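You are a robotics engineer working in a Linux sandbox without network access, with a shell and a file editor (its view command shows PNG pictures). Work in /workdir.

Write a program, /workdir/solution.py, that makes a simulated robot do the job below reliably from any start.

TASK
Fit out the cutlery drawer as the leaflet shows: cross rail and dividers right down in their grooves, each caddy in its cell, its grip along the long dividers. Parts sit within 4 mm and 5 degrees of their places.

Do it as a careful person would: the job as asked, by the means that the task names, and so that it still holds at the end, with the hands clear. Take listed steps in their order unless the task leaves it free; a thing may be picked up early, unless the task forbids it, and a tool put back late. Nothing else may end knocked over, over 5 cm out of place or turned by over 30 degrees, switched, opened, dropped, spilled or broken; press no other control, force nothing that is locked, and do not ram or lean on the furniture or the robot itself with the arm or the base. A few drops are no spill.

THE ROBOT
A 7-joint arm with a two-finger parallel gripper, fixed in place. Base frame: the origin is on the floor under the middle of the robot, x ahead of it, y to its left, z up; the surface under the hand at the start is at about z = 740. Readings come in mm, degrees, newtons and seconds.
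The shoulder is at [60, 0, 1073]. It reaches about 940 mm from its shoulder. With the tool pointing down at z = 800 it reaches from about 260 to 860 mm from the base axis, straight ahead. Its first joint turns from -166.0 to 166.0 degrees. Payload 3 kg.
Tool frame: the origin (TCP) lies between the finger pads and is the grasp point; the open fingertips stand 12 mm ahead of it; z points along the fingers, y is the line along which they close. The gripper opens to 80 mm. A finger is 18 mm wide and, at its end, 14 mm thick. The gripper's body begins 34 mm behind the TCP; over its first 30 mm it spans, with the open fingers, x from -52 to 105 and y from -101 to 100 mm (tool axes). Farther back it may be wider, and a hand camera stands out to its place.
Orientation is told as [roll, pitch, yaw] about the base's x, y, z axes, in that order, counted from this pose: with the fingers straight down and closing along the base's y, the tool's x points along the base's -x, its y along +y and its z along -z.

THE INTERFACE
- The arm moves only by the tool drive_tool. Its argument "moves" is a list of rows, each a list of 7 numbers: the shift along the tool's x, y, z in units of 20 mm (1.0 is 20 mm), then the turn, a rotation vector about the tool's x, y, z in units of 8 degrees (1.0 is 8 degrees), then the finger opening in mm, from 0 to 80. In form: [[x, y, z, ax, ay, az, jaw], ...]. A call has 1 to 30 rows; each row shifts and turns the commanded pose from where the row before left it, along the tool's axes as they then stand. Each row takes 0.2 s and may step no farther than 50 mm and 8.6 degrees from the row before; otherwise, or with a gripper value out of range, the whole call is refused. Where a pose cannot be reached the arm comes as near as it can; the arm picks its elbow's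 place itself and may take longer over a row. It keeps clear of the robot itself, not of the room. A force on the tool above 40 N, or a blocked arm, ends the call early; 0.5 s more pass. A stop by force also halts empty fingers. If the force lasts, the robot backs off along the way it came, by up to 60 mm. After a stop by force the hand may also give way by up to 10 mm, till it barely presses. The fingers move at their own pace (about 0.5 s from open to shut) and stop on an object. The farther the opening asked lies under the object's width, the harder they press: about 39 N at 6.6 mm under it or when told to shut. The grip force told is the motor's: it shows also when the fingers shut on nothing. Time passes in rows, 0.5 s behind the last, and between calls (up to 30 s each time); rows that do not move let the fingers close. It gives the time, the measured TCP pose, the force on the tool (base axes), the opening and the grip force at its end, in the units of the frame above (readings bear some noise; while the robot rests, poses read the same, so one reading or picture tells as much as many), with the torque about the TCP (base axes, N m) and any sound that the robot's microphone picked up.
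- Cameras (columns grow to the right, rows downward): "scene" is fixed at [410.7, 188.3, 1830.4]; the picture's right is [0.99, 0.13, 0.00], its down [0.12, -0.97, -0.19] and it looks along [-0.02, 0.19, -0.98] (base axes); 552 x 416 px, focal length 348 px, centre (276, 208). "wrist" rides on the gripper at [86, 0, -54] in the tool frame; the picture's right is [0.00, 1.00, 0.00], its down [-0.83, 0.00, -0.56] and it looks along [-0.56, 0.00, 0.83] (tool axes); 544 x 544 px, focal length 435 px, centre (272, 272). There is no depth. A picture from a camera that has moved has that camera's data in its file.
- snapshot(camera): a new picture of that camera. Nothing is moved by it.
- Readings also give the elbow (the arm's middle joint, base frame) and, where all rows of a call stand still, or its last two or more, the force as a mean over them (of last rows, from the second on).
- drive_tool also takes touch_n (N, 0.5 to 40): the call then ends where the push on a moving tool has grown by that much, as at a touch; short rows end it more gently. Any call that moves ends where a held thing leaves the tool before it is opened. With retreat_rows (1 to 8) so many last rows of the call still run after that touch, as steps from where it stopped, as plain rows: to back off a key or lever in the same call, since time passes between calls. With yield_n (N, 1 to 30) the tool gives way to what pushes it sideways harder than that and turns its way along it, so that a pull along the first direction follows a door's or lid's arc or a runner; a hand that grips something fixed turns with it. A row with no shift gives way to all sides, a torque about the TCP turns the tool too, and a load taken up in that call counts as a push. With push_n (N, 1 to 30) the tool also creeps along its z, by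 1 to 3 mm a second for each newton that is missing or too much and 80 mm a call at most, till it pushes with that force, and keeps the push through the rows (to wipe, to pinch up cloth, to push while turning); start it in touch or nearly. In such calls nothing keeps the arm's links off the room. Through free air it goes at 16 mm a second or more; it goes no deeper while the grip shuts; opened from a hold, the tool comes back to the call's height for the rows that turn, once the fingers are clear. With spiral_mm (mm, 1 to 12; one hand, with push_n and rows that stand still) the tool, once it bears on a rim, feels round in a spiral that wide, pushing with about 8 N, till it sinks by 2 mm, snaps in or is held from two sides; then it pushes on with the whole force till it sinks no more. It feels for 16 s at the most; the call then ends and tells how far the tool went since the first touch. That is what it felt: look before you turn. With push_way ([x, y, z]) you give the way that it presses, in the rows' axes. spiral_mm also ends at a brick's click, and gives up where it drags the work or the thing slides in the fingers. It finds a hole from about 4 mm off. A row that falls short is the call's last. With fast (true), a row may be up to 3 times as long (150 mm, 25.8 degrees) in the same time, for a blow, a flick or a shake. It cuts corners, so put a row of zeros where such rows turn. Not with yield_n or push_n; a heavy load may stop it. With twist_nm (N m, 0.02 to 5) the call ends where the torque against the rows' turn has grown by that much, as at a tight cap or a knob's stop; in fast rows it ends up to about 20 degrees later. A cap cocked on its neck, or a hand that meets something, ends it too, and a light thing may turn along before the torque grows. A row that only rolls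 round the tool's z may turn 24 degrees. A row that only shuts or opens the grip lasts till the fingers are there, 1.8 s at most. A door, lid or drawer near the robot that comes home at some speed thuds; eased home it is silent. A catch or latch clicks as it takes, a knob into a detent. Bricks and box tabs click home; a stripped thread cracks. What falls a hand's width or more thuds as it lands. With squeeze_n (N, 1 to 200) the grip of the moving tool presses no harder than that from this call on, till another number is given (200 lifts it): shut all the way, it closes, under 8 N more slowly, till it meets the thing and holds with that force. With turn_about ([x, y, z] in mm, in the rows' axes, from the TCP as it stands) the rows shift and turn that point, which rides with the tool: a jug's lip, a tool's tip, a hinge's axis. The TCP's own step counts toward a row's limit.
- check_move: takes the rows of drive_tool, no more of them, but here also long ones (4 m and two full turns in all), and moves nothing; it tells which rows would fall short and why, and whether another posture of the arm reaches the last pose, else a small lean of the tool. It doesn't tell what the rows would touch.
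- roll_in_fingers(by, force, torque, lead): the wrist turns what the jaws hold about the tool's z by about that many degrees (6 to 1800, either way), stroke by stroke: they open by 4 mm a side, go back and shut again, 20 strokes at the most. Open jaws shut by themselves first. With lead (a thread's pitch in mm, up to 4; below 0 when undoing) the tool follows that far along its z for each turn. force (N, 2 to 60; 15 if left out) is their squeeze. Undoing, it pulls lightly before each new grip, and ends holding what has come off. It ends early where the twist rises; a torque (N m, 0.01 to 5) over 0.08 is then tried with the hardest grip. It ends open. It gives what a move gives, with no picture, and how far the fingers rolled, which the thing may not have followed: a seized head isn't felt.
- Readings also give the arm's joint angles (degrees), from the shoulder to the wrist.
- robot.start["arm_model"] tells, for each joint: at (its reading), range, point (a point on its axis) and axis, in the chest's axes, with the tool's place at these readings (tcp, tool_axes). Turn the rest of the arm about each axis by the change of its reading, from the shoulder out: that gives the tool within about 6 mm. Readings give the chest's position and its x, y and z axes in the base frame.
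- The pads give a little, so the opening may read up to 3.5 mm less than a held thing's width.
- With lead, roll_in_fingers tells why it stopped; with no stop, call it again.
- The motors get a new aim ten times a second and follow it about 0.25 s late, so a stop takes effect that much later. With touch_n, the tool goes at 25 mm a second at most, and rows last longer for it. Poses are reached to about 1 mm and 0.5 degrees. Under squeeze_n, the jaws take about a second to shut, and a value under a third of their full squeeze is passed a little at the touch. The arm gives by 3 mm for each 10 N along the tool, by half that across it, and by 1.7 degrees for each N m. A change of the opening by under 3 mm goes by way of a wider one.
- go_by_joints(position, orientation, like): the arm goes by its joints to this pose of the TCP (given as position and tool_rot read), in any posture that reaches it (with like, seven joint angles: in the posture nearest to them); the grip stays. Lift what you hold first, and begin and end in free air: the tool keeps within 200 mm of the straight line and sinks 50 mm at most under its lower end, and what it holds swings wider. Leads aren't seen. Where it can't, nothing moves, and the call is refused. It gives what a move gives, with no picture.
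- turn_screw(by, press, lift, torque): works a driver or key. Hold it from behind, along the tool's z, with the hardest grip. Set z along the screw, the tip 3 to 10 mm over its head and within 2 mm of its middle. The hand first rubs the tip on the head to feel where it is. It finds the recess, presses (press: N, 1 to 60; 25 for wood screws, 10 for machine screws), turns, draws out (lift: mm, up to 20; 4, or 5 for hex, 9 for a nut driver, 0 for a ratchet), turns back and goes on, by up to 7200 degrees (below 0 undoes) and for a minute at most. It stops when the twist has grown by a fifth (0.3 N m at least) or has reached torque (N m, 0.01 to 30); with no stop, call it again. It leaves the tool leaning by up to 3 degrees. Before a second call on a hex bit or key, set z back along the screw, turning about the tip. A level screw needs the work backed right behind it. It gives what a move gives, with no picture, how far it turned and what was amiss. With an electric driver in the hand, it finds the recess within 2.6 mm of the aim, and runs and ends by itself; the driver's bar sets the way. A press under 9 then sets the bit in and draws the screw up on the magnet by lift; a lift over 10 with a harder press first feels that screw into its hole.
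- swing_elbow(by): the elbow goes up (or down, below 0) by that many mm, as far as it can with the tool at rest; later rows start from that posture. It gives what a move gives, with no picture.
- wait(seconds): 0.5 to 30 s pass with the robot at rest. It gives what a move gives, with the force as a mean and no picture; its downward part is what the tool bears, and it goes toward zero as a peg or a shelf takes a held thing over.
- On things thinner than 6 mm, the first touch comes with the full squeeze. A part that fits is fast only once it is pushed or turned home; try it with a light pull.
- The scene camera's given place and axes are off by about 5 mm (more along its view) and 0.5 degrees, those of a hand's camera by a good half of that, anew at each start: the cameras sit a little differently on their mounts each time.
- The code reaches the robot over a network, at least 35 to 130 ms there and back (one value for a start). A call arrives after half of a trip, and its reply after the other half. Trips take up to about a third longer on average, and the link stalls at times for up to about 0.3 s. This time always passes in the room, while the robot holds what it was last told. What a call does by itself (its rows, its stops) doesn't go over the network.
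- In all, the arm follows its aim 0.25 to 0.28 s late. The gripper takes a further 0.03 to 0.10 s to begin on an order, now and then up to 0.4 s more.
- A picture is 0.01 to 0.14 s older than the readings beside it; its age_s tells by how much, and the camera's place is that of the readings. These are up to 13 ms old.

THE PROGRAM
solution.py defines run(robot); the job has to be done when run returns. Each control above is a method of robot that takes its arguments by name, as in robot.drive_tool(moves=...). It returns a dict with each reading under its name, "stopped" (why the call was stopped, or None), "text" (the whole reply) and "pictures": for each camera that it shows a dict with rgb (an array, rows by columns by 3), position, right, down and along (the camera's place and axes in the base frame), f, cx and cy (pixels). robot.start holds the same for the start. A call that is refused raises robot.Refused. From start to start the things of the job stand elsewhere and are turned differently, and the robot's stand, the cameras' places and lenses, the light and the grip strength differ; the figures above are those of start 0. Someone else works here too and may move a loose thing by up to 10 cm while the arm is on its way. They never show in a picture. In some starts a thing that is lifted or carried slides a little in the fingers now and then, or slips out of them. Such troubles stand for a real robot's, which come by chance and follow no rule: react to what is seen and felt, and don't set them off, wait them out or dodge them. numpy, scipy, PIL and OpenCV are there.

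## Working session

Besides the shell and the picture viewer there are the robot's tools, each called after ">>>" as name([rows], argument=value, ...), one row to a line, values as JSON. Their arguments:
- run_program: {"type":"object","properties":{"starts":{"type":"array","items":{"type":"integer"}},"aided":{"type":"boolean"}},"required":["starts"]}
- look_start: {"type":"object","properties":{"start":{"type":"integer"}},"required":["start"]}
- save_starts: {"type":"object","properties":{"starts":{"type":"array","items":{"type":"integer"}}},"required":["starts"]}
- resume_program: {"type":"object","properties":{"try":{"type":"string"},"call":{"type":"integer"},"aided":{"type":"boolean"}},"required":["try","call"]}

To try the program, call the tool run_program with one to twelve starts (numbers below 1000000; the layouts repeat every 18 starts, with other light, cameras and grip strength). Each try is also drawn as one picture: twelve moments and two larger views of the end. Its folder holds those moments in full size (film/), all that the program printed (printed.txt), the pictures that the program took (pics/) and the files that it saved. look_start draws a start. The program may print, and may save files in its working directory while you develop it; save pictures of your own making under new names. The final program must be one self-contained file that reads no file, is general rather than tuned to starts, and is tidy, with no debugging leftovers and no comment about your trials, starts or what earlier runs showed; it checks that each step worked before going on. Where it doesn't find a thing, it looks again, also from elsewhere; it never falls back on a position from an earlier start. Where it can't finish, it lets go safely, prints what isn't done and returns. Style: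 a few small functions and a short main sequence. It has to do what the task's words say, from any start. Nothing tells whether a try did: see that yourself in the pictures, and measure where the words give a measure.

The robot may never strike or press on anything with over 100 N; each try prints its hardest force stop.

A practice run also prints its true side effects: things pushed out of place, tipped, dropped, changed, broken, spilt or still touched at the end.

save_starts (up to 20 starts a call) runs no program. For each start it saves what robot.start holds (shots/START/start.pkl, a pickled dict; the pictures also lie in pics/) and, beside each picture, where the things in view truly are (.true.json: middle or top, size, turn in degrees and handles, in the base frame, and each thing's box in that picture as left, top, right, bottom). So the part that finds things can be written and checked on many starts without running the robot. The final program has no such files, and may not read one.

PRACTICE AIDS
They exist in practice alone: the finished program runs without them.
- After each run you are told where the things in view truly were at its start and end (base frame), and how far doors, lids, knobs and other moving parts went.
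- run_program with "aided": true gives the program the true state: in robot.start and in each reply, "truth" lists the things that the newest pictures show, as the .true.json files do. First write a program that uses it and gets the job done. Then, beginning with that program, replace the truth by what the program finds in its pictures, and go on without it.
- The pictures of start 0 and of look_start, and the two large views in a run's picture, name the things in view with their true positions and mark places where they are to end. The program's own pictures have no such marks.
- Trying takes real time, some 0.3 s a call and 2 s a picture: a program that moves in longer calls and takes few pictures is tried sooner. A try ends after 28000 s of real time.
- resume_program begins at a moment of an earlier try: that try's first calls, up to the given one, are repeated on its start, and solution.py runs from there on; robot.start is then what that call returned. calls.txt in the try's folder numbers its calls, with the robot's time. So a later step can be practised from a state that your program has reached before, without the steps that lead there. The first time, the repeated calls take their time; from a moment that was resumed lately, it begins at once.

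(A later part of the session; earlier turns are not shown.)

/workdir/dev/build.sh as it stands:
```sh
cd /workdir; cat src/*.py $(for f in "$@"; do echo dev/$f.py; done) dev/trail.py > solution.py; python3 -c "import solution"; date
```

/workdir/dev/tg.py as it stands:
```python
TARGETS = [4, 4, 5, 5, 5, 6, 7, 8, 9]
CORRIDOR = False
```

>>> run_program(starts=[2,8,11,7], aided=true)

```text
start 2: the program ran to its end; ended at 692 s after 354 calls; force stops 0; side effects: none; picture: runs/030_start2/film.png
truly, at the start (base frame, mm): cutlery drawer box middle [472.0, 502.0, 782.0], turned 131.0 degrees; notched cross rail middle [276.0, 651.0, 774.0], turned 51.0 degrees; long divider middle [160.0, 746.0, 774.0], turned 51.0 degrees; long divider middle [199.0, 714.0, 774.0], turned 51.0 degrees; long divider middle [237.0, 683.0, 774.0], turned 51.0 degrees; short divider middle [559.0, 212.0, 774.0], turned 45.0 degrees; short divider middle [615.0, 156.0, 774.0], turned 45.0 degrees; green caddy middle [626.0, 293.0, 775.0], turned -45.0 degrees; white caddy middle [697.0, 223.0, 775.0], turned -45.0 degrees; white caddy middle [701.0, 392.0, 775.0], turned -140.0 degrees; green caddy middle [775.0, 249.0, 775.0], turned -135.0 degrees; cutlery drawer parts board middle [218.0, 698.0, 752.0], turned -39.0 degrees
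truly, at the end (base frame, mm): cutlery drawer box middle [471.0, 502.0, 782.0], turned 131.0 degrees; notched cross rail middle [401.0, 442.0, 773.0], turned 131.0 degrees; long divider middle [160.0, 746.0, 774.0], turned 51.0 degrees; long divider middle [199.0, 714.0, 774.0], turned 51.0 degrees; long divider middle [237.0, 683.0, 774.0], turned 51.0 degrees; short divider middle [559.0, 212.0, 774.0], turned 45.0 degrees; short divider middle [615.0, 156.0, 774.0], turned 45.0 degrees; green caddy middle [626.0, 293.0, 775.0], turned -45.0 degrees; white caddy middle [697.0, 223.0, 775.0], turned -45.0 degrees; white caddy middle [701.0, 392.0, 775.0], turned -140.0 degrees; green caddy middle [775.0, 249.0, 775.0], turned -135.0 degrees; cutlery drawer parts board middle [218.0, 698.0, 752.0], turned -39.0 degrees; cutlery drawer parts board middle [661.0, 258.0, 752.0], turned -45.0 degrees
1 seated; ['arm was stopped: stopped in row 7: the', 'test drop', "cross rail won't go in", 'arm was stopped: stopped in row 10: th']

start 8: the program ran to its end; ended at 1082 s after 462 calls; force stops 0; side effects: none; picture: runs/030_start8/film.png
truly, at the start (base frame, mm): cutlery drawer box middle [378.0, 419.0, 782.0], turned -44.0 degrees; notched cross rail middle [225.0, 597.0, 774.0], turned 44.0 degrees; long divider middle [120.0, 705.0, 774.0], turned 44.0 degrees; long divider middle [155.0, 669.0, 774.0], turned 44.0 degrees; long divider middle [190.0, 633.0, 774.0], turned 44.0 degrees; short divider middle [488.0, 142.0, 774.0], turned 45.0 degrees; short divider middle [544.0, 85.0, 774.0], turned 45.0 degrees; green caddy middle [477.0, 204.0, 775.0], turned 151.0 degrees; white caddy middle [636.0, 108.0, 775.0], turned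 -111.0 degrees; white caddy middle [643.0, 328.0, 775.0], turned 11.0 degrees; green caddy middle [726.0, 182.0, 775.0], turned 158.0 degrees; cutlery drawer parts board middle [590.0, 188.0, 752.0], turned -45.0 degrees
truly, at the end (base frame, mm): cutlery drawer box middle [375.0, 415.0, 782.0], turned -43.0 degrees; notched cross rail middle [438.0, 484.0, 773.0], turned 137.0 degrees; long divider middle [343.0, 479.0, 773.0], turned 47.0 degrees; long divider middle [392.0, 434.0, 773.0], turned 47.0 degrees; long divider middle [258.0, 545.0, 751.0], turned 51.0 degrees; short divider middle [488.0, 142.0, 774.0], turned 45.0 degrees; short divider middle [544.0, 85.0, 774.0], turned 45.0 degrees; white caddy middle [636.0, 108.0, 775.0], turned -111.0 degrees; white caddy middle [643.0, 328.0, 775.0], turned 11.0 degrees; green caddy middle [726.0, 182.0, 775.0], turned 158.0 degrees; cutlery drawer parts board middle [171.0, 651.0, 752.0], turned -46.0 degrees; cutlery drawer leaflet middle [623.0, 620.0, 873.0], turned -46.0 degrees
GAVE UP a long divider won't stand
3 seated; ['test drop']

start 11: the program ran to its end; ended at 634 s after 257 calls; force stops 0; side effects: none; picture: runs/030_start11/film.png
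truly, at the start (base frame, mm): cutlery drawer box middle [360.0, 540.0, 782.0], turned -43.0 degrees; notched cross rail middle [198.0, 710.0, 774.0], turned 43.0 degrees; long divider middle [95.0, 819.0, 774.0], turned 43.0 degrees; long divider middle [129.0, 783.0, 774.0], turned 43.0 degrees; long divider middle [163.0, 746.0, 774.0], turned 43.0 degrees; short divider middle [460.0, 227.0, 774.0], turned 51.0 degrees; short divider middle [522.0, 177.0, 774.0], turned 51.0 degrees; green caddy middle [482.0, 317.0, 775.0], turned -14.0 degrees; white caddy middle [568.0, 235.0, 775.0], turned -130.0 degrees; white caddy middle [552.0, 433.0, 775.0], turned -82.0 degrees; green caddy middle [679.0, 356.0, 775.0], turned 168.0 degrees; cutlery drawer parts board middle [556.0, 284.0, 752.0], turned -39.0 degrees
truly, at the end (base frame, mm): cutlery drawer box middle [360.0, 540.0, 782.0], turned -43.0 degrees; notched cross rail middle [424.0, 609.0, 773.0], turned -43.0 degrees; long divider middle [95.0, 819.0, 774.0], turned 43.0 degrees; long divider middle [129.0, 782.0, 774.0], turned 43.0 degrees; long divider middle [163.0, 746.0, 774.0], turned 43.0 degrees; short divider middle [460.0, 227.0, 774.0], turned 51.0 degrees; short divider middle [522.0, 177.0, 774.0], turned 51.0 degrees; green caddy middle [482.0, 317.0, 775.0], turned -14.0 degrees; white caddy middle [568.0, 235.0, 775.0], turned -130.0 degrees; white caddy middle [552.0, 433.0, 775.0], turned -82.0 degrees; green caddy middle [679.0, 356.0, 775.0], turned 168.0 degrees; cutlery drawer parts board middle [146.0, 764.0, 752.0], turned -47.0 degrees; cutlery drawer leaflet middle [647.0, 749.0, 873.0], turned -56.0 degrees; cutlery drawer parts board middle [556.0, 284.0, 752.0],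 turned -39.0 degrees
1 seated; ['test drop']

start 7: the program ran to its end; ended at 780 s after 420 calls; force stops 0; side effects: none; picture: runs/030_start7/film.png
truly, at the start (base frame, mm): cutlery drawer box middle [436.0, 625.0, 782.0], turned -45.0 degrees; notched cross rail middle [240.0, 758.0, 774.0], turned 52.0 degrees; long divider middle [122.0, 851.0, 774.0], turned 52.0 degrees; long divider middle [162.0, 820.0, 774.0], turned 52.0 degrees; long divider middle [201.0, 789.0, 774.0], turned 52.0 degrees; short divider middle [510.0, 311.0, 774.0], turned 43.0 degrees; short divider middle [564.0, 252.0, 774.0], turned 43.0 degrees; green caddy middle [587.0, 370.0, 775.0], turned 112.0 degrees; white caddy middle [659.0, 281.0, 775.0], turned -132.0 degrees; white caddy middle [622.0, 511.0, 775.0], turned 146.0 degrees; green caddy middle [716.0, 338.0, 775.0], turned 120.0 degrees; cutlery drawer parts board middle [614.0, 353.0, 752.0], turned -47.0 degrees
truly, at the end (base frame, mm): cutlery drawer box middle [409.0, 596.0, 782.0], turned -47.0 degrees; notched cross rail middle [478.0, 659.0, 773.0], turned 133.0 degrees; long divider middle [473.0, 564.0, 773.0], turned 43.0 degrees; long divider middle [383.0, 661.0, 773.0], turned 43.0 degrees; long divider middle [428.0, 612.0, 773.0], turned 43.0 degrees; short divider middle [510.0, 311.0, 774.0], turned 43.0 degrees; short divider middle [564.0, 252.0, 774.0], turned 43.0 degrees; green caddy middle [587.0, 370.0, 775.0], turned 112.0 degrees; white caddy middle [659.0, 281.0, 775.0], turned -132.0 degrees; white caddy middle [622.0, 511.0, 775.0], turned 146.0 degrees; green caddy middle [716.0, 338.0, 775.0], turned 120.0 degrees; cutlery drawer parts board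 middle [183.0, 803.0, 752.0], turned -38.0 degrees; cutlery drawer parts board middle [614.0, 353.0, 752.0], turned -47.0 degrees; cutlery drawer leaflet middle [624.0, 906.0, 873.0], turned -45.0 degrees
4 seated; ['test drop', 'hand met something', 'long divider slid in the fingers', 'arm was stopped: stopped in row 8: the', 'hand met something']
```

```bash
cd /workdir; printf 'TARGETS = [4, 4, 5, 5, 5, 6, 7, 8, 9]\nCORRIDOR = False\n' > dev/tg.py; sh dev/build.sh drop tg
```

```text
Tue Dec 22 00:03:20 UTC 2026
```

>>> run_program(starts=[1,13,16,0], aided=true)

```text
start 1: the program ran to its end; ended at 1159 s after 557 calls; force stops 0; side effects: none; picture: runs/031_start1/film.png
truly, at the start (base frame, mm): cutlery drawer box middle [398.0, 582.0, 782.0], turned -44.0 degrees; notched cross rail middle [189.0, 701.0, 774.0], turned 47.0 degrees; long divider middle [80.0, 804.0, 774.0], turned 47.0 degrees; long divider middle [116.0, 770.0, 774.0], turned 47.0 degrees; long divider middle [152.0, 736.0, 774.0], turned 47.0 degrees; short divider middle [509.0, 262.0, 774.0], turned 37.0 degrees; short divider middle [557.0, 198.0, 774.0], turned 37.0 degrees; green caddy middle [587.0, 333.0, 775.0], turned -53.0 degrees; white caddy middle [711.0, 187.0, 772.0], turned 20.0 degrees; white caddy middle [662.0, 390.0, 775.0], turned -53.0 degrees; green caddy middle [786.0, 305.0, 775.0], turned -177.0 degrees; cutlery drawer parts board middle [134.0, 753.0, 752.0], turned -43.0 degrees
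truly, at the end (base frame, mm): cutlery drawer box middle [400.0, 581.0, 782.0], turned -44.0 degrees; notched cross rail middle [465.0, 648.0, 773.0], turned 136.0 degrees; long divider middle [80.0, 805.0, 774.0], turned 47.0 degrees; long divider middle [370.0, 645.0, 773.0], turned 46.0 degrees; long divider middle [417.0, 599.0, 773.0], turned 46.0 degrees; short divider middle [509.0, 262.0, 774.0], turned 37.0 degrees; short divider middle [557.0, 198.0, 774.0], turned 37.0 degrees; green caddy middle [587.0, 333.0, 775.0], turned -53.0 degrees; white caddy middle [711.0, 187.0, 772.0], turned 20.0 degrees; white caddy middle [662.0, 390.0, 775.0], turned -53.0 degrees; green caddy middle [786.0, 305.0, 775.0], turned -177.0 degrees; cutlery drawer leaflet middle [634.0, 807.0, 873.0], turned -41.0 degrees; cutlery drawer parts board middle [134.0, 753.0, 752.0], turned -43.0 degrees; cutlery drawer parts board middle [617.0, 293.0, 752.0], turned -53.0 degrees
GAVE UP a long divider won't stand
3 seated; ['arm was stopped: stopped in row 1: the', 'hand met something', 'arm was stopped: stopped in row 7: the', 'fingers missed the long divider', 'fingers missed the long divider', 'arm was stopped: stopped in row 10: th']

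start 13: the program ran to its end; ended at 875 s after 548 calls; force stops 0; side effects: none; picture: runs/031_start13/film.png
truly, at the start (base frame, mm): cutlery drawer box middle [283.0, 453.0, 782.0], turned -45.0 degrees; notched cross rail middle [133.0, 607.0, 774.0], turned 45.0 degrees; long divider middle [27.0, 713.0, 774.0], turned 45.0 degrees; long divider middle [62.0, 678.0, 774.0], turned 45.0 degrees; long divider middle [97.0, 643.0, 774.0], turned 45.0 degrees; short divider middle [375.0, 168.0, 774.0], turned 39.0 degrees; short divider middle [425.0, 106.0, 774.0], turned 39.0 degrees; green caddy middle [447.0, 254.0, 775.0], turned -66.0 degrees; white caddy middle [512.0, 186.0, 775.0], turned 141.0 degrees; white caddy middle [509.0, 358.0, 775.0], turned -15.0 degrees; green caddy middle [676.0, 420.0, 766.0], turned 151.0 degrees; cutlery drawer parts board middle [482.0, 203.0, 752.0], turned -51.0 degrees
truly, at the end (base frame, mm): cutlery drawer box middle [282.0, 453.0, 782.0], turned -45.0 degrees; notched cross rail middle [348.0, 520.0, 773.0], turned 135.0 degrees; long divider middle [347.0, 425.0, 773.0], turned 45.0 degrees; long divider middle [253.0, 518.0, 773.0], turned 45.0 degrees; long divider middle [300.0, 471.0, 773.0], turned 45.0 degrees; short divider middle [248.0, 466.0, 773.0], turned 135.0 degrees; short divider middle [295.0, 420.0, 773.0], turned 136.0 degrees; green caddy middle [304.0, 614.0, 774.0], turned -45.0 degrees; white caddy middle [396.0, 522.0, 774.0], turned 135.0 degrees; white caddy middle [349.0, 569.0, 774.0], turned -44.0 degrees; green caddy middle [443.0, 475.0, 774.0], turned 135.0 degrees; cutlery drawer parts board middle [80.0, 660.0, 752.0], turned -45.0 degrees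; cutlery drawer parts board middle [482.0, 203.0, 752.0], turned -51.0 degrees; cutlery drawer leaflet middle [547.0, 710.0, 873.0], turned -43.0 degrees
truly, parts that move: brown spares box tuck flap turns from 90 (shut) to 0 (open) degrees: -0 at the start, -0 to -0 on the way, -0 at the end; brown spares box left lid wing turns from 90 (shut) to 0 (open) degrees: 0 at the start, 0 to 0 on the way, 0 at the end
drop 9 8 10
10 seated; ['test drop']

start 16: the program ran to its end; ended at 1201 s after 708 calls; force stops 0; side effects: none; picture: runs/031_start16/film.png
truly, at the start (base frame, mm): cutlery drawer box middle [418.0, 519.0, 782.0], turned -40.0 degrees; notched cross rail middle [271.0, 709.0, 774.0], turned 43.0 degrees; long divider middle [170.0, 820.0, 774.0], turned 43.0 degrees; long divider middle [203.0, 783.0, 774.0], turned 43.0 degrees; long divider middle [237.0, 746.0, 774.0], turned 43.0 degrees; short divider middle [532.0, 234.0, 774.0], turned 46.0 degrees; short divider middle [589.0, 178.0, 774.0], turned 46.0 degrees; green caddy middle [598.0, 316.0, 775.0], turned -44.0 degrees; white caddy middle [666.0, 178.0, 775.0], turned -75.0 degrees; white caddy middle [659.0, 404.0, 775.0], turned 14.0 degrees; green caddy middle [711.0, 271.0, 775.0], turned -60.0 degrees; cutlery drawer parts board middle [220.0, 765.0, 752.0], turned -47.0 degrees
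truly, at the end (base frame, mm): cutlery drawer box middle [418.0, 520.0, 782.0], turned -40.0 degrees; notched cross rail middle [479.0, 591.0, 773.0], turned 140.0 degrees; long divider middle [486.0, 497.0, 773.0], turned 50.0 degrees; long divider middle [384.0, 582.0, 773.0], turned 50.0 degrees; long divider middle [434.0, 539.0, 773.0], turned 50.0 degrees; short divider middle [435.0, 487.0, 773.0], turned 140.0 degrees; short divider middle [384.0, 530.0, 773.0], turned 140.0 degrees; green caddy middle [425.0, 681.0, 774.0], turned -40.0 degrees; white caddy middle [527.0, 597.0, 774.0], turned -40.0 degrees; white caddy middle [477.0, 639.0, 774.0], turned -40.0 degrees; green caddy middle [576.0, 553.0, 774.0], turned -40.0 degrees; cutlery drawer parts board middle [220.0, 765.0, 752.0], turned -47.0 degrees; cutlery drawer parts board middle [634.0, 281.0, 752.0], turned -44.0 degrees; cutlery drawer leaflet middle [716.0, 762.0, 873.0], turned -50.0 degrees
truly, parts that move: brown spares box left lid wing turns from 90 (shut) to 0 (open) degrees: 0 at the start, 0 to 0 on the way, 0 at the end
drop 5 0 12
10 seated; ['arm was stopped: stopped in row 7: the', 'arm was stopped: stopped in row 10: th', 'test drop']

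start 0: the program ran to its end; ended at 975 s after 583 calls; force stops 0; side effects: none; picture: runs/031_start0/film.png
truly, at the start (base frame, mm): cutlery drawer box middle [462.0, 476.0, 782.0], turned -45.0 degrees; notched cross rail middle [290.0, 646.0, 774.0], turned 53.0 degrees; long divider middle [170.0, 736.0, 774.0], turned 53.0 degrees; long divider middle [210.0, 706.0, 774.0], turned 53.0 degrees; long divider middle [250.0, 676.0, 774.0], turned 53.0 degrees; short divider middle [555.0, 204.0, 774.0], turned 44.0 degrees; short divider middle [611.0, 146.0, 774.0], turned 44.0 degrees; green caddy middle [669.0, 338.0, 775.0], turned 175.0 degrees; white caddy middle [726.0, 196.0, 775.0], turned 82.0 degrees; white caddy middle [760.0, 450.0, 766.0], turned -161.0 degrees; green caddy middle [829.0, 388.0, 766.0], turned -144.0 degrees; cutlery drawer parts board middle [659.0, 248.0, 752.0], turned -46.0 degrees
truly, at the end (base frame, mm): cutlery drawer box middle [461.0, 477.0, 782.0], turned -45.0 degrees; notched cross rail middle [527.0, 543.0, 773.0], turned 135.0 degrees; long divider middle [525.0, 448.0, 773.0], turned 45.0 degrees; long divider middle [432.0, 541.0, 773.0], turned 45.0 degrees; long divider middle [479.0, 495.0, 773.0], turned 45.0 degrees; short divider middle [427.0, 490.0, 773.0], turned 135.0 degrees; short divider middle [474.0, 443.0, 773.0], turned 135.0 degrees; green caddy middle [482.0, 638.0, 774.0], turned 135.0 degrees; white caddy middle [576.0, 545.0, 774.0], turned 135.0 degrees; white caddy middle [529.0, 592.0, 774.0], turned 135.0 degrees; green caddy middle [621.0, 498.0, 774.0], turned 135.0 degrees; cutlery drawer parts board middle [230.0, 691.0, 752.0], turned -37.0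 degrees; cutlery drawer leaflet middle [672.0, 762.0, 873.0], turned -50.0 degrees; cutlery drawer parts board middle [659.0, 248.0, 752.0], turned -46.0 degrees
truly, parts that move: brown spares box tuck flap turns from 90 (shut) to 0 (open) degrees: -0 at the start, -0 to -0 on the way, -0 at the end; brown spares box left lid wing turns from 90 (shut) to 0 (open) degrees: 0 at the start, 0 to 0 on the way, 0 at the end; brown spares box lid turns from 90 (shut) to 0 (open) degrees: -0 at the start, -0 to -0 on the way, -0 at the end
drop 4 2 11
10 seated; ['test drop']
```

```bash
cd /workdir; ls; ls runs; wc -l src/*.py; cat dev/build.sh dev/show.sh dev/trail.py
```

```text
dev
pics
runs
shots
solution.py
src
src_v1
src_v2
src_v3
start0
tools_view.py
002_start1
003_start4
004_start4
005_start4
006_start4
007_start0
007_start12
007_start14
007_start2
007_start3
007_start7
008_start4
009_start4
010_start4
011_start4
012_start4
013_start4
014_start0
014_start1
014_start2
014_start3
015_start10
015_start11
015_start12
015_start13
015_start14
015_start15
015_start16
015_start5
015_start6
015_start7
015_start8
015_start9
016_start0
017_start0
017_start1
017_start10
017_start11
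017_start12
017_start2
017_start3
017_start4
017_start5
017_start6
017_start8
017_start9
018_start14
018_start6
018_start7
018_start9
019_start0
019_start1
019_start10
019_start15
019_start17
019_start2
020_start15
021_start15
022_start15
022_start18
022_start19
022_start2
022_start20
022_start21
022_start22
022_start23
022_start24
022_start25
023_start11
023_start12
023_start13
023_start16
023_start3
023_start4
023_start5
023_start8
024_start0
025_start0
026_start0
027_start12
027_start3
028_start1
028_start10
028_start13
028_start14
028_start16
028_start17
028_start6
028_start9
029_start11
029_start15
029_start2
029_start5
029_start8
030_start11
030_start2
030_start7
030_start8
031_start0
031_start1
031_start13
031_start16
  309 src/a_vision.py
  153 src/b_arm.py
  153 src/c_find.py
   86 src/c_seat.py
  114 src/d_grips.py
  413 src/e_job.py
 1228 total
cd /workdir; cat src/*.py $(for f in "$@"; do echo dev/$f.py; done) dev/trail.py > solution.py; python3 -c "import solution"; date
# usage: show.sh RUN...   prints the log without the seating detail, from the first trouble on
for r in "$@"; do echo "== $r"; grep -vE '^(want|\[.*in after)' runs/$r/log.txt | tr '\n' '|' | sed -E 's/\|#/ #/g; s/(\.[0-9]{2})[0-9]+/\1/g; s/array//g' | tr '|' '\n' | sed -n "/${P:-TROUBLE}/,\$p" | cut -c1-${W:-190} | head -${N:-24}; done


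import pickle, traceback, builtins
VERBOSE = True
np.set_printoptions(suppress=True, linewidth=200, precision=1)
_run = run
_lines = []
_log = []
def print(*a):
    _lines.append(' '.join(' '.join(map(str, a)).split()))
def run(robot):
    log = _log; log.clear(); _lines.clear()
    class Rec:
        start = robot.start
        def __getattr__(s, k): return getattr(robot, k)
        def snapshot(s, camera):
            o = robot.snapshot(camera=camera); print('#%d' % len(log))
            pic = dict(o['pictures'][camera]); pic['rgb'] = cv2.imencode('.png', np.asarray(pic['rgb']))[1]
            log.append((camera, pic, _arm[0].width, _arm[0].mount, o.get('truth'))); return o
    _arm = []
    init = Arm.__init__
    def spy(self, r):
        _arm.append(self); init(self, r)
    Arm.__init__ = spy
    try:
        _run(Rec())
    except Trouble as t:
        builtins.print('GAVE UP', t)
    except Exception:
        builtins.print(traceback.format_exc()[-400:])
    finally:
        Arm.__init__ = init
        pickle.dump(log, open('log.pkl', 'wb'))
        open('log.txt', 'w').write('\n'.join(_lines) + '\n')
        builtins.print(sum(l.startswith('seated') for l in _lines), 'seated;', [l[12:50] for l in _lines if l.startswith('TROUBLE')][:6], *[l[:70] for l in _lines if l.startswith('Not done')])
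```

```bash
cd /workdir; cat src/a_vision.py src/b_arm.py
```

```text
"""Fit out the cutlery drawer: cross rail, long dividers, short dividers, caddies.

Every thing is a set of boxes whose edges are matched against the pictures.
Poses are 4x4 matrices in the base frame; units are mm, degrees and newtons.
"""
import functools
import itertools

import cv2
import numpy as np
from scipy import fft
from scipy.spatial.transform import Rotation


# ---------------------------------------------------------------- poses

def pose(xyz=(0, 0, 0), yaw=0, pitch=0, roll=0):
    T = np.eye(4)
    T[:3, :3] = Rotation.from_euler("xyz", [roll, pitch, yaw], degrees=True).as_matrix()
    T[:3, 3] = xyz
    return T


def motion(v):
    """The pose(s) given by a shift and a rotation vector, six numbers each."""
    v = np.asarray(v, float)
    T = np.tile(np.eye(4), v.shape[:-1] + (1, 1))
    T[..., :3, :3] = Rotation.from_rotvec(v[..., 3:], degrees=True).as_matrix()
    T[..., :3, 3] = v[..., :3]
    return T


def offset(A, B):
    """The shift and rotation vector that take pose A to pose B, in A's axes."""
    T = inv(A) @ B
    return np.r_[T[:3, 3], Rotation.from_matrix(T[:3, :3]).as_rotvec(degrees=True)]


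def apply(T, points):
    return np.swapaxes(T[..., :3, :3] @ np.swapaxes(points, -1, -2) + T[..., :3, 3:], -1, -2)


def heading(T):
    return np.degrees(np.arctan2(T[1, 0], T[0, 0]))


def tilt(T):
    return np.degrees(np.arccos(np.clip(T[..., 2, 2], -1, 1)))


def raised(T, dz):
    return pose((0, 0, dz)) @ T


inv = np.linalg.inv
norm = np.linalg.norm
HALF_TURN = pose(yaw=180)
UPSIDE_DOWN = pose((0, 0, 50), roll=180)


# ---------------------------------------------------------------- shapes

class Shape:
    """Boxes (x0, x1, y0, y1, z0, z1), and points along the edges of their union.

    Levels are the heights of its tops, ignore tells the edges that don't show
    while it stands, and seams are heights where the real thing is smooth.
    """

    def __init__(self, name, boxes, levels=(), ignore=None, seams=()):
        self.name, self.levels = name, levels
        self.boxes = np.sort(np.array(boxes, float).reshape(-1, 3, 2)).transpose(0, 2, 1)
        self.low, self.high = self.boxes[:, 0].min(0), self.boxes[:, 1].max(0)
        samples = []
        for (lo, hi), axis, i, j in itertools.product(self.boxes, range(3), (0, 1), (0, 1)):
            count = max(3, int((hi - lo)[axis] / 3))
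            for t in (np.arange(count) + 0.5) / count:
                samples.append([lo + (hi - lo) * np.roll([t, i, j], axis), np.eye(3)[axis]])
        points, along = np.array(samples).transpose(1, 0, 2)
        filled = sum(self.contains(points + i * np.roll(along, 1, 1) + j * np.roll(along, 2, 1))
                     for i in (-0.05, 0.05) for j in (-0.05, 0.05))
        keep = (filled % 2 == 1) & ~np.isin(points[:, 2], seams) & ~(ignore(*points.T) if ignore else np.False_)
        self.points, self.along = points[keep], along[keep]
        self.centre, self.radius = (self.low + self.high) / 2, norm(self.high - self.low) / 2
        self.whole = Shape(name, boxes, levels, seams=seams) if ignore else self

    def contains(self, points):
        p = points[:, None]
        return ((p > self.boxes[:, 0]) & (p < self.boxes[:, 1])).all(2).any(1)

    def hides(self, points, eye):
        """Which points are hidden from the eye by this shape, all in the shape's frame."""
        ray = (eye - points).T / norm(eye - points, axis=1) + 1e-9
        a, b = (np.ascontiguousarray(self.boxes.transpose(1, 2, 0))[..., None] - points.T.copy()[:, None]) / ray[:, None]
        return (np.maximum(a, b).min(0) - np.minimum(a, b).max(0).clip(0) > 0.3).any(0)


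PITCH, RAIL_Y, SHORT_Y, CELL_Y = 66, 68, -40, 103     # the drawer's grid; its front is at -y
FLOOR, RIM, PANEL, BOARD = 8.5, 61.8, 84.5, 9         # heights over the table


def spans(end, gaps):
    """The stretches of -end..end that are left between 9 mm gaps."""
    return np.r_[-end, np.add.outer(gaps, [-4.5, 4.5]).ravel(), end].reshape(-1, 2)


def drawer_boxes():
    boxes = [(-140, 140, -146, 146, 0, FLOOR), (-147, 147, -164, -146, 0, PANEL)]
    for s in (-1, 1):
        boxes += [(132 * s, 140 * s, -146, 146, FLOOR, RIM), (-140, 140, 138 * s, 146 * s, FLOOR, RIM)]
        boxes += [(*x, 134.2 * s, 139 * s, FLOOR, RIM) for x in spans(132, [-PITCH, 0, PITCH])]
        boxes += [(128.2 * s, 133 * s, *y, FLOOR, RIM) for y in spans(138, [SHORT_Y, RAIL_Y])]
    return boxes


# A part's x runs along its length (a caddy's: along its grip); its origin is the middle of its foot.
DRAWER = Shape("drawer", drawer_boxes(), (RIM, PANEL, FLOOR), lambda x, y, z: z < 3)
RAIL = Shape("cross rail", [(-131.2, 131.2, -4, 4, 0, 24.7)]
             + [(*x, -4, 4, 24.7, 50) for x in spans(131.2, [-PITCH, 0, PITCH])], (50,),
             lambda x, y, z: z < 17)
LONG = Shape("long divider", [(-137.2, 137.2, -2, 2, 25.5, 50), (-137.2, SHORT_Y - 4.5, -4, 4, 0, 50),
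                              (SHORT_Y - 4.5, SHORT_Y + 4.5, -2, 2, 0, 50),
                              (SHORT_Y + 4.5, RAIL_Y - 4.7, -4, 4, 0, 50),
                              (RAIL_Y - 4.7, RAIL_Y + 4.7, -4, 4, 25.5, 50),
                              (RAIL_Y + 4.7, 137.2, -4, 4, 0, 50)], (50,), lambda x, y, z: z < 17)
SHORT = Shape("short divider", [(-30.2, 30.2, -4, 4, 0, 50)], (50,), lambda x, y, z: z < 17)
CADDY = Shape("caddy", [(-27.4, 27.4, -25.4, 25.4, 2, 8), (-26, 26, -2, 2, 8, 52)]
              + [(-29.4, 29.4, 25.4 * s, 27.4 * s, 20, 34) for s in (-1, 1)]
              + [(27.4 * s, 29.4 * s, -27.4, 27.4, 20, 34) for s in (-1, 1)]
              + [(26 * s, 27.4 * s, -25.4, 25.4, 8, 20) for s in (-1, 1)]
              + [(-27.4, 27.4, 24 * s, 25.4 * s, 8, 20) for s in (-1, 1)], (34, 52),
              lambda x, y, z: (z > 2) & (z < 22) | (abs(x) > 22) & (abs(y) > 20), seams=(8, 20))


class Thing:
    def __init__(self, shape, T, colour=None):
        self.shape, self.T, self.colour = shape, T, colour

    def middle(self):
        return apply(self.T, self.shape.centre[None])[0]

    def lowest(self):
        return apply(self.T, self.shape.whole.points)[:, 2].min()

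    def touches(self, other):
        return norm(self.middle() - other.middle()) < self.shape.radius + other.shape.radius and any(
            a.shape.contains(apply(inv(a.T) @ b.T, b.shape.whole.points)).any() for a, b in ((self, other), (other, self)))


# ---------------------------------------------------------------- pictures

def edge_field(image):
    """Edge strength (0 to 1) with the doubled angle of the edge's normal, as complex numbers."""
    gx, gy = (cv2.Sobel(image, cv2.CV_32F, *d, scale=1 / 8) for d in ((1, 0), (0, 1)))
    field = ((gx + 1j * gy) ** 2).sum(2)
    return field / (abs(field) + 0.15 ** 2)


def blurred(field, sigma):
    return cv2.GaussianBlur(field.real.copy(), (0, 0), sigma) + 1j * cv2.GaussianBlur(field.imag.copy(), (0, 0), sigma)


def sample(image, uv):
    uv = (uv - 0.5).astype(np.float32)
    return cv2.remap(image, uv[..., 0], uv[..., 1], cv2.INTER_CUBIC, borderMode=cv2.BORDER_REPLICATE)


class View:
    """A picture, its camera, the camera's error on its mount, and what rides in front of it."""

    def __init__(self, picture, mount=np.eye(4), riders=()):
        self.rgb = np.asarray(picture["rgb"], np.float32)
        self.image = cv2.GaussianBlur(np.sqrt(self.rgb * (100 / self.rgb.mean()) + 4), (0, 0), 0.7)
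        self.f, self.centre = picture["f"], np.array([picture["cx"], picture["cy"]])
        self.stated = pose(picture["position"])
        self.stated[:3, :3] = Rotation.from_matrix(
            np.array([picture["right"], picture["down"], picture["along"]]).T).as_matrix()
        self.T, self.riders = self.stated @ mount, list(riders)
        self.field = edge_field(self.image)
        self.blurred = functools.cache(functools.partial(blurred, self.field))
        self.redness = 2 * np.log(self.image[..., 0] / self.image[..., 1])

    def project(self, points, camera=None):
        p = apply(inv(self.T if camera is None else camera), points)
        return p[..., :2] / p[..., 2:].clip(1) * self.f + self.centre

    def pixels(self, points):
        """Rows and columns of points; -1 or the picture's size for those outside it."""
        u, v = np.moveaxis(np.floor(self.project(points)).astype(int).clip(-1, self.rgb.shape[1::-1]), -1, 0)
        return v, u

    def sees(self, points, things=()):
        uv = self.project(points)
        seen = ((uv > 5) & (uv < np.array(self.rgb.shape[1::-1]) - 5)).all(1)
        for thing in [*self.riders, *things]:
            local = apply(inv(thing.T), np.vstack([points[seen], self.T[:3, 3]]))
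            seen[seen] = ~thing.shape.hides(local[:-1], local[-1])
        return seen

    def edges_of(self, thing, others=()):
        """The thing's edge points that are in plain view, and a second point 1 mm along each edge."""
        a, b = thing.shape.points, thing.shape.points + thing.shape.along
        length = norm(self.project(apply(thing.T, b)) - self.project(apply(thing.T, a)), axis=1)
        scale = self.f / norm(apply(thing.T, a) - self.T[:3, 3], axis=1)
        seen = self.sees(apply(thing.T, a), [thing, *others]) & (length > 0.25 * scale)
        return a[seen], b[seen]

    def trace(self, thing, others, reach):
        """Seeks the picture's edges within reach pixels of the thing's: points, pixels, normals, weights."""
        a, b = self.edges_of(thing, others)
        if not len(a):
            return a, np.zeros((0, 2)), np.zeros((0, 2)), np.zeros(0)
        uv = self.project(apply(thing.T, a))
        along = self.project(apply(thing.T, b)) - uv
        along /= norm(along, axis=1)[:, None]
        normal = along[:, ::-1] * [-1, 1]
        steps = np.arange(-reach - 1, reach + 1.1, 0.5)
        line = uv[:, None] + steps[:, None] * normal[:, None]
        profile = sum(sample(self.image, line + k * along[:, None]) for k in (-1.5, 0, 1.5)) / 3
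        slope = norm(profile[:, 2:] - profile[:, :-2], axis=2)
        before, here, after, steps = slope[:, :-2], slope[:, 1:-1], slope[:, 2:], steps[2:-2]
        peaks = here * (here > before) * (here >= after) * (here > 0.12)
        best = np.arange(len(a)), (peaks * np.exp(-(steps / reach) ** 2)).argmax(1)
        shift = steps[best[1]] + ((after - before) / (8 * here - 4 * before - 4 * after).clip(1e-6))[best].clip(-1, 1)
        return a, uv + shift[:, None] * normal, normal, (peaks[best] / 0.5).clip(0, 1)


# ---------------------------------------------------------------- matching

def scan(views, shape, foot, centre, radius, cell=1.5, count=6):
    """The likeliest level poses of a shape that stands at height foot within radius of centre."""
    size = fft.next_fast_len(int(2 * (radius + norm(shape.high[:2])) / cell))
    axis = (np.arange(size) - size // 2) * cell
    xy = np.stack(np.meshgrid(axis, axis), -1)
    layers = []
    for level in shape.levels:
        plane = np.dstack([xy + centre[:2], np.full((size, size), foot + level)])
        field, shown = 0, 0
        for view in views:
            seen = view.sees(plane[::4, ::4].reshape(-1, 3)).reshape(plane[::4, ::4].shape[:2])
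            seen = seen.repeat(4, 0).repeat(4, 1)[:size, :size]
            field, shown = field + seen * edge_field(sample(view.image, view.project(plane))), shown + seen
        on_level = (abs(shape.points[:, 2] - level) < 0.1) & (shape.along[:, 2] == 0)
        layers.append((fft.fft2((field / shown.clip(1)).astype(np.complex64)),
                       shape.points[on_level, :2] @ [1, 1j], shape.along[on_level, :2] @ [1j, -1]))
    best, best_yaw = np.zeros((size, size)), np.zeros((size, size))
    for yaw in np.arange(0, 360 if shape is DRAWER else 180, min(5, np.degrees(1.5 * cell / shape.high[0]))):
        turn, spectrum = np.exp(1j * np.radians(yaw)), 0
        for field, points, normals in layers:
            template, at = np.zeros((size, size), np.complex64), np.round(points * turn / cell)
            np.add.at(template, (at.imag.astype(int), at.real.astype(int)), (normals * turn) ** 2)
            spectrum = spectrum + field * fft.fft2(template).conj()
        score = fft.ifft2(spectrum).real
        best_yaw[score > best] = yaw
        best = np.maximum(best, score)
    peak = (best == cv2.dilate(best, np.ones((7, 7)))) & (best > 0) & (norm(xy, axis=2) < radius)
    order = np.argsort(-best[peak])[:count]
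    return [pose((*(p + centre[:2]), foot), yaw) for p, yaw in zip(xy[peak][order], best_yaw[peak][order])]


def wander(views, thing, spread, others=(), blurs=(4, 3, 2, 1.5, 1, 1)):
    """Random search for a better pose, within about spread (mm, degrees) of the thing's."""
    rng, spread = np.random.default_rng(0), np.array(spread, float)
    pivot = pose((0, 0, thing.shape.levels[0]))
    for blur in blurs:
        steps = rng.normal(size=(500, 6)) * spread
        steps[0] = 0
        poses, score = thing.T @ pivot @ motion(steps) @ inv(pivot), np.zeros(len(steps))
        for view in views:
            a, b = view.edges_of(thing, others)
            a, b = a[::len(a) // 150 + 1], b[::len(a) // 150 + 1]
            uv = view.project(apply(poses, a))
            along = (view.project(apply(poses, b)) - uv) @ [1, 1j]
            u, v = (uv.astype(int).clip(0, np.array(view.rgb.shape[1::-1]) - 1)).transpose(2, 0, 1)
            score -= (view.blurred(blur)[v, u] * along.conj() / along).real.sum(1)
        order = np.argsort(-score)
        thing.T, spread = poses[order[0]], 0.4 * spread + 0.4 * steps[order[:15]].std(0)


def fit(views, thing, spread, others=(), reaches=(4, 3, 2, 2), mount_spread=None):
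    """Least-squares fit of the thing's pose, and with mount_spread also of the camera's mount.

    Returns the share of the thing's visible edges that the pictures bear out.
    """
    start = thing.T
    spread = np.r_[spread, mount_spread or [1e-6] * 6]
    free = np.flatnonzero(spread > 1e-5)
    for reach in reaches:
        traces = [view.trace(thing, others, reach) for view in views]
        weight = np.concatenate([trace[3] for trace in traces])
        if len(weight) < 12:
            return 0

        def misses(x):
            T, shift = thing.T @ motion(x[:6]), motion(x[6:])
            return np.concatenate([((view.project(apply(T, points), view.T @ shift) - uv) * normal).sum(1)
                                   for view, (points, uv, normal, _) in zip(views, traces)])

        x, miss = np.zeros(12), misses(np.zeros(12))
        J = np.array([(misses(0.01 * np.eye(12)[k]) - miss) / 0.01 for k in free]).T
        drift = np.r_[offset(start, thing.T), offset(views[0].stated, views[0].T)][free]
        for _ in range(6):
            w = weight / (1 + ((miss + J @ x[free]) / (reach / 4)) ** 2)
            x[free] = -np.linalg.solve(J.T * w @ J + np.diag(spread[free] ** -2.0),
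                                       J.T * w @ miss + drift / spread[free] ** 2)
        thing.T = thing.T @ motion(x[:6])
        for view in views:
            view.T = view.T @ motion(x[6:])
    return np.mean((abs(miss + J @ x[free]) < 0.9) * np.sqrt(weight))


# ---------------------------------------------------------------- the arm
# The hand's frame lies at the TCP and stands upright when the fingers point down:
# the wrist camera sits at its -x and looks towards its +x.

SHOULDER, TABLE = np.array([60, 0, 1073]), 740
TOOL_AXES = np.array([-1, 1, -1, -1, 1, -1])
CAMERA = pose((-86.4, 0, 54.4), yaw=90, roll=145.84)
FINGER = Shape("finger", [(-11, 11, -1, 20, -13, 10), (-13, 13, 2, 32, 10, 45)])


class Trouble(Exception):
    """A step did not work."""


def bearing(point):
    return np.degrees(np.arctan2(point[1] - SHOULDER[1], point[0] - SHOULDER[0]))


def lean(H):
    """The rotation vector by which a hand pose leans from the upright."""
    return np.degrees(np.array([-H[1, 2], H[0, 2], 0]) / np.sinc(tilt(H) / 180))


def twist(H):
    """How far a hand pose is turned about its own axis from the middle of the wrist's range."""
    return (heading(motion([0, 0, 0, *-lean(H)]) @ H) - bearing(H[:3, 3]) + 135) % 360 - 180


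def reachable(H, slack=0):
    up = H[:3, 2]
    arm = H[:3, 3] + 207 * up - SHOULDER
    return (225 < np.hypot(arm @ up, norm(np.cross(arm, up)) - 88) < 706 + slack
            and norm((H[:3, 3] - SHOULDER)[:2]) > 250 and abs(twist(H)) < 156 + slack)


def between(A, B, step, turn=8.3):
    """Hand poses on the way from A to B, at most step mm and turn degrees apart."""
    a, b = (np.r_[H[:3, 3], lean(H), twist(H) + bearing(H[:3, 3]) + 45] for H in (A, B))
    count = int(max(norm((b - a)[:3]) / step, (norm((b - a)[3:6]) + abs(b - a)[6]) / turn)) + 1
    return [motion(v[:6]) @ pose(yaw=v[6]) for v in np.linspace(a, b, count + 1)[1:]]


def fingers(H, jaw, shape=FINGER):
    return [Thing(shape, H @ pose(yaw=turn) @ pose((0, jaw / 2, 0))) for turn in (0, 180)]


class Arm:
    """Hand poses are told as the wrist camera has them; the pose readings are put right to match."""

    def __init__(self, robot):
        self.robot, self.jaw, self.mount, self.gaps = robot, 80, np.eye(4), [np.zeros(6)]
        self.note(robot.start)
        self.aim = self.home = self.H

    def note(self, reading):
        self.told = pose(reading["position"], *reading["tool_rot"][::-1])
        gap = np.median(self.gaps, 0)
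        self.H = pose(self.told[:3, 3]) @ motion(gap) @ pose(-self.told[:3, 3]) @ self.told
        self.wrench = np.array([reading.get("mean force", reading["ft_force"]), reading["wrist_torque"]])
        self.width, self.stopped = reading["gripper_width"], reading["stopped"]

    def rows(self, path, rest=0):
        rows = [offset(a, b) * TOOL_AXES / [20, 20, 20, 8, 8, 8] for a, b in zip([self.aim, *path], path)]
        return [[*map(float, row), float(self.jaw)] for row in rows + [np.zeros(6)] * rest]

    def can_follow(self, poses):
        path = [H for A, B in zip([self.aim, *poses], poses) for H in between(A, B, 400, 40)]
        return "would fall short" not in self.robot.check_move(moves=self.rows(path[:30]))

    def drive(self, path, rest=2, **options):
        """Leads the aim through a list of hand poses and rests; False if the robot stopped early."""
        rows = self.rows(path, rest)
        for first in range(0, len(rows), 30):
            self.note(self.robot.drive_tool(moves=rows[first:first + 30], **options))
            if self.stopped:
                self.aim = self.H
                return False
        self.aim = [self.aim, *path][-1]
        return True

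    def move(self, H, step=45, **options):
        self.aim = self.H
        return self.drive(between(self.H, H, step), **options)

    def go(self, H, exact=False, step=45):
        """Moves through free air."""
        for _ in range(4):
            if not self.move(H, step):
                raise Trouble(f"the arm was stopped: {self.stopped}")
            miss = offset(self.H, H)
            if norm(miss[:3]) < (0.9 if exact else 8) and norm(miss[3:]) < (0.45 if exact else 3):
                return
        if norm(miss[:3]) > 8 or norm(miss[3:]) > 3:
            raise Trouble("the arm can't reach its aim")

    def set_jaw(self, jaw):
        self.jaw = jaw
        self.drive([], rest=3)

    def snap(self):
        view = View(self.robot.snapshot(camera="wrist")["pictures"]["wrist"], self.mount)
        view.hand = view.stated @ inv(CAMERA)
        view.riders = fingers(view.hand, self.width)
        self.gaps.append(offset(pose(self.told[:3, 3]), view.hand @ inv(self.told) @ pose(self.told[:3, 3])))
        return view

    def look(self, point, distance, turn, slope):
        """A picture of a point from that far, heading turn degrees off the arm's own way and slope degrees down."""
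        changes = sorted(itertools.product(range(-120, 121, 10), range(-40, 31, 5)), key=lambda way: abs(way[0]) / 3 + abs(way[1]))
        poses = (pose(point, bearing(point) + turn + more, pitch=max(35, slope + steeper) - 55.8)
                 @ pose(-distance * CAMERA[:3, 2] - CAMERA[:3, 3]) for more, steeper in changes)
        H = next(filter(reachable, poses), self.H)
        self.go(H)
        return self.snap()


# ---------------------------------------------------------------- finding things

def drawer_guesses(arm):
    """Poses that the scene camera suggests for the drawer, from pictures with the arm in different places."""
    for side in (0, -50, 50):
        if side:
            arm.go(pose(SHOULDER, bearing(arm.home[:3, 3]) + side) @ pose((400, 0, 80), 45))
        scene = View(arm.robot.snapshot(camera="scene")["pictures"]["scene"])
        yield from scan([scene], DRAWER, TABLE, SHOULDER, 900, cell=4, count=2)


def find_drawer(arm, placed, guesses):
    """Finds the drawer and, from the same pictures, how the wrist camera sits on its mount."""
    for guess in itertools.chain(guesses, drawer_guesses(arm)):
        middle = guess[:3, 3] + [0, 0, RIM / 2]
        views = [arm.look(middle, 400, 0, 85)]
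        found = []
        for turn in (np.eye(4), HALF_TURN):
            drawer = Thing(DRAWER, guess @ turn)
            wander(views, drawer, [10, 10, 4, 0, 0, 1.5], blurs=(8, 6, 4, 3, 2, 1.5))
            inside = [Thing(part.shape, drawer.T @ part.T) for part in placed]
            found.append((fit(views, drawer, [5, 5, 5, 0, 0, 2], inside), drawer, inside))
        quality, drawer, inside = max(found, key=lambda option: option[0])
        print('drawer', [round(float(f[0]), 2) for f in found])
        if quality < 0.55:
            continue
        views += [arm.look(middle, *spot) for spot in ((330, -80, 65), (330, 0, 58), (330, 90, 60), (360, 175, 70))]
        quality = fit(views, drawer, [9, 9, 9, 0, 0, 3], inside, reaches=(12, 8, 6, 4, 3, 2, 2),
                      mount_spread=[3, 3, 3, 0.3, 0.3, 0.3])
        if quality > 0.55:
            drawer.redness = redness(views, drawer)
            arm.mount = inv(views[0].stated) @ views[0].T
            print('drawer', quality, drawer.T[:3, 3], heading(drawer.T), 'mount', offset(np.eye(4), arm.mount))
            return drawer
    raise Trouble("the drawer isn't found")
```

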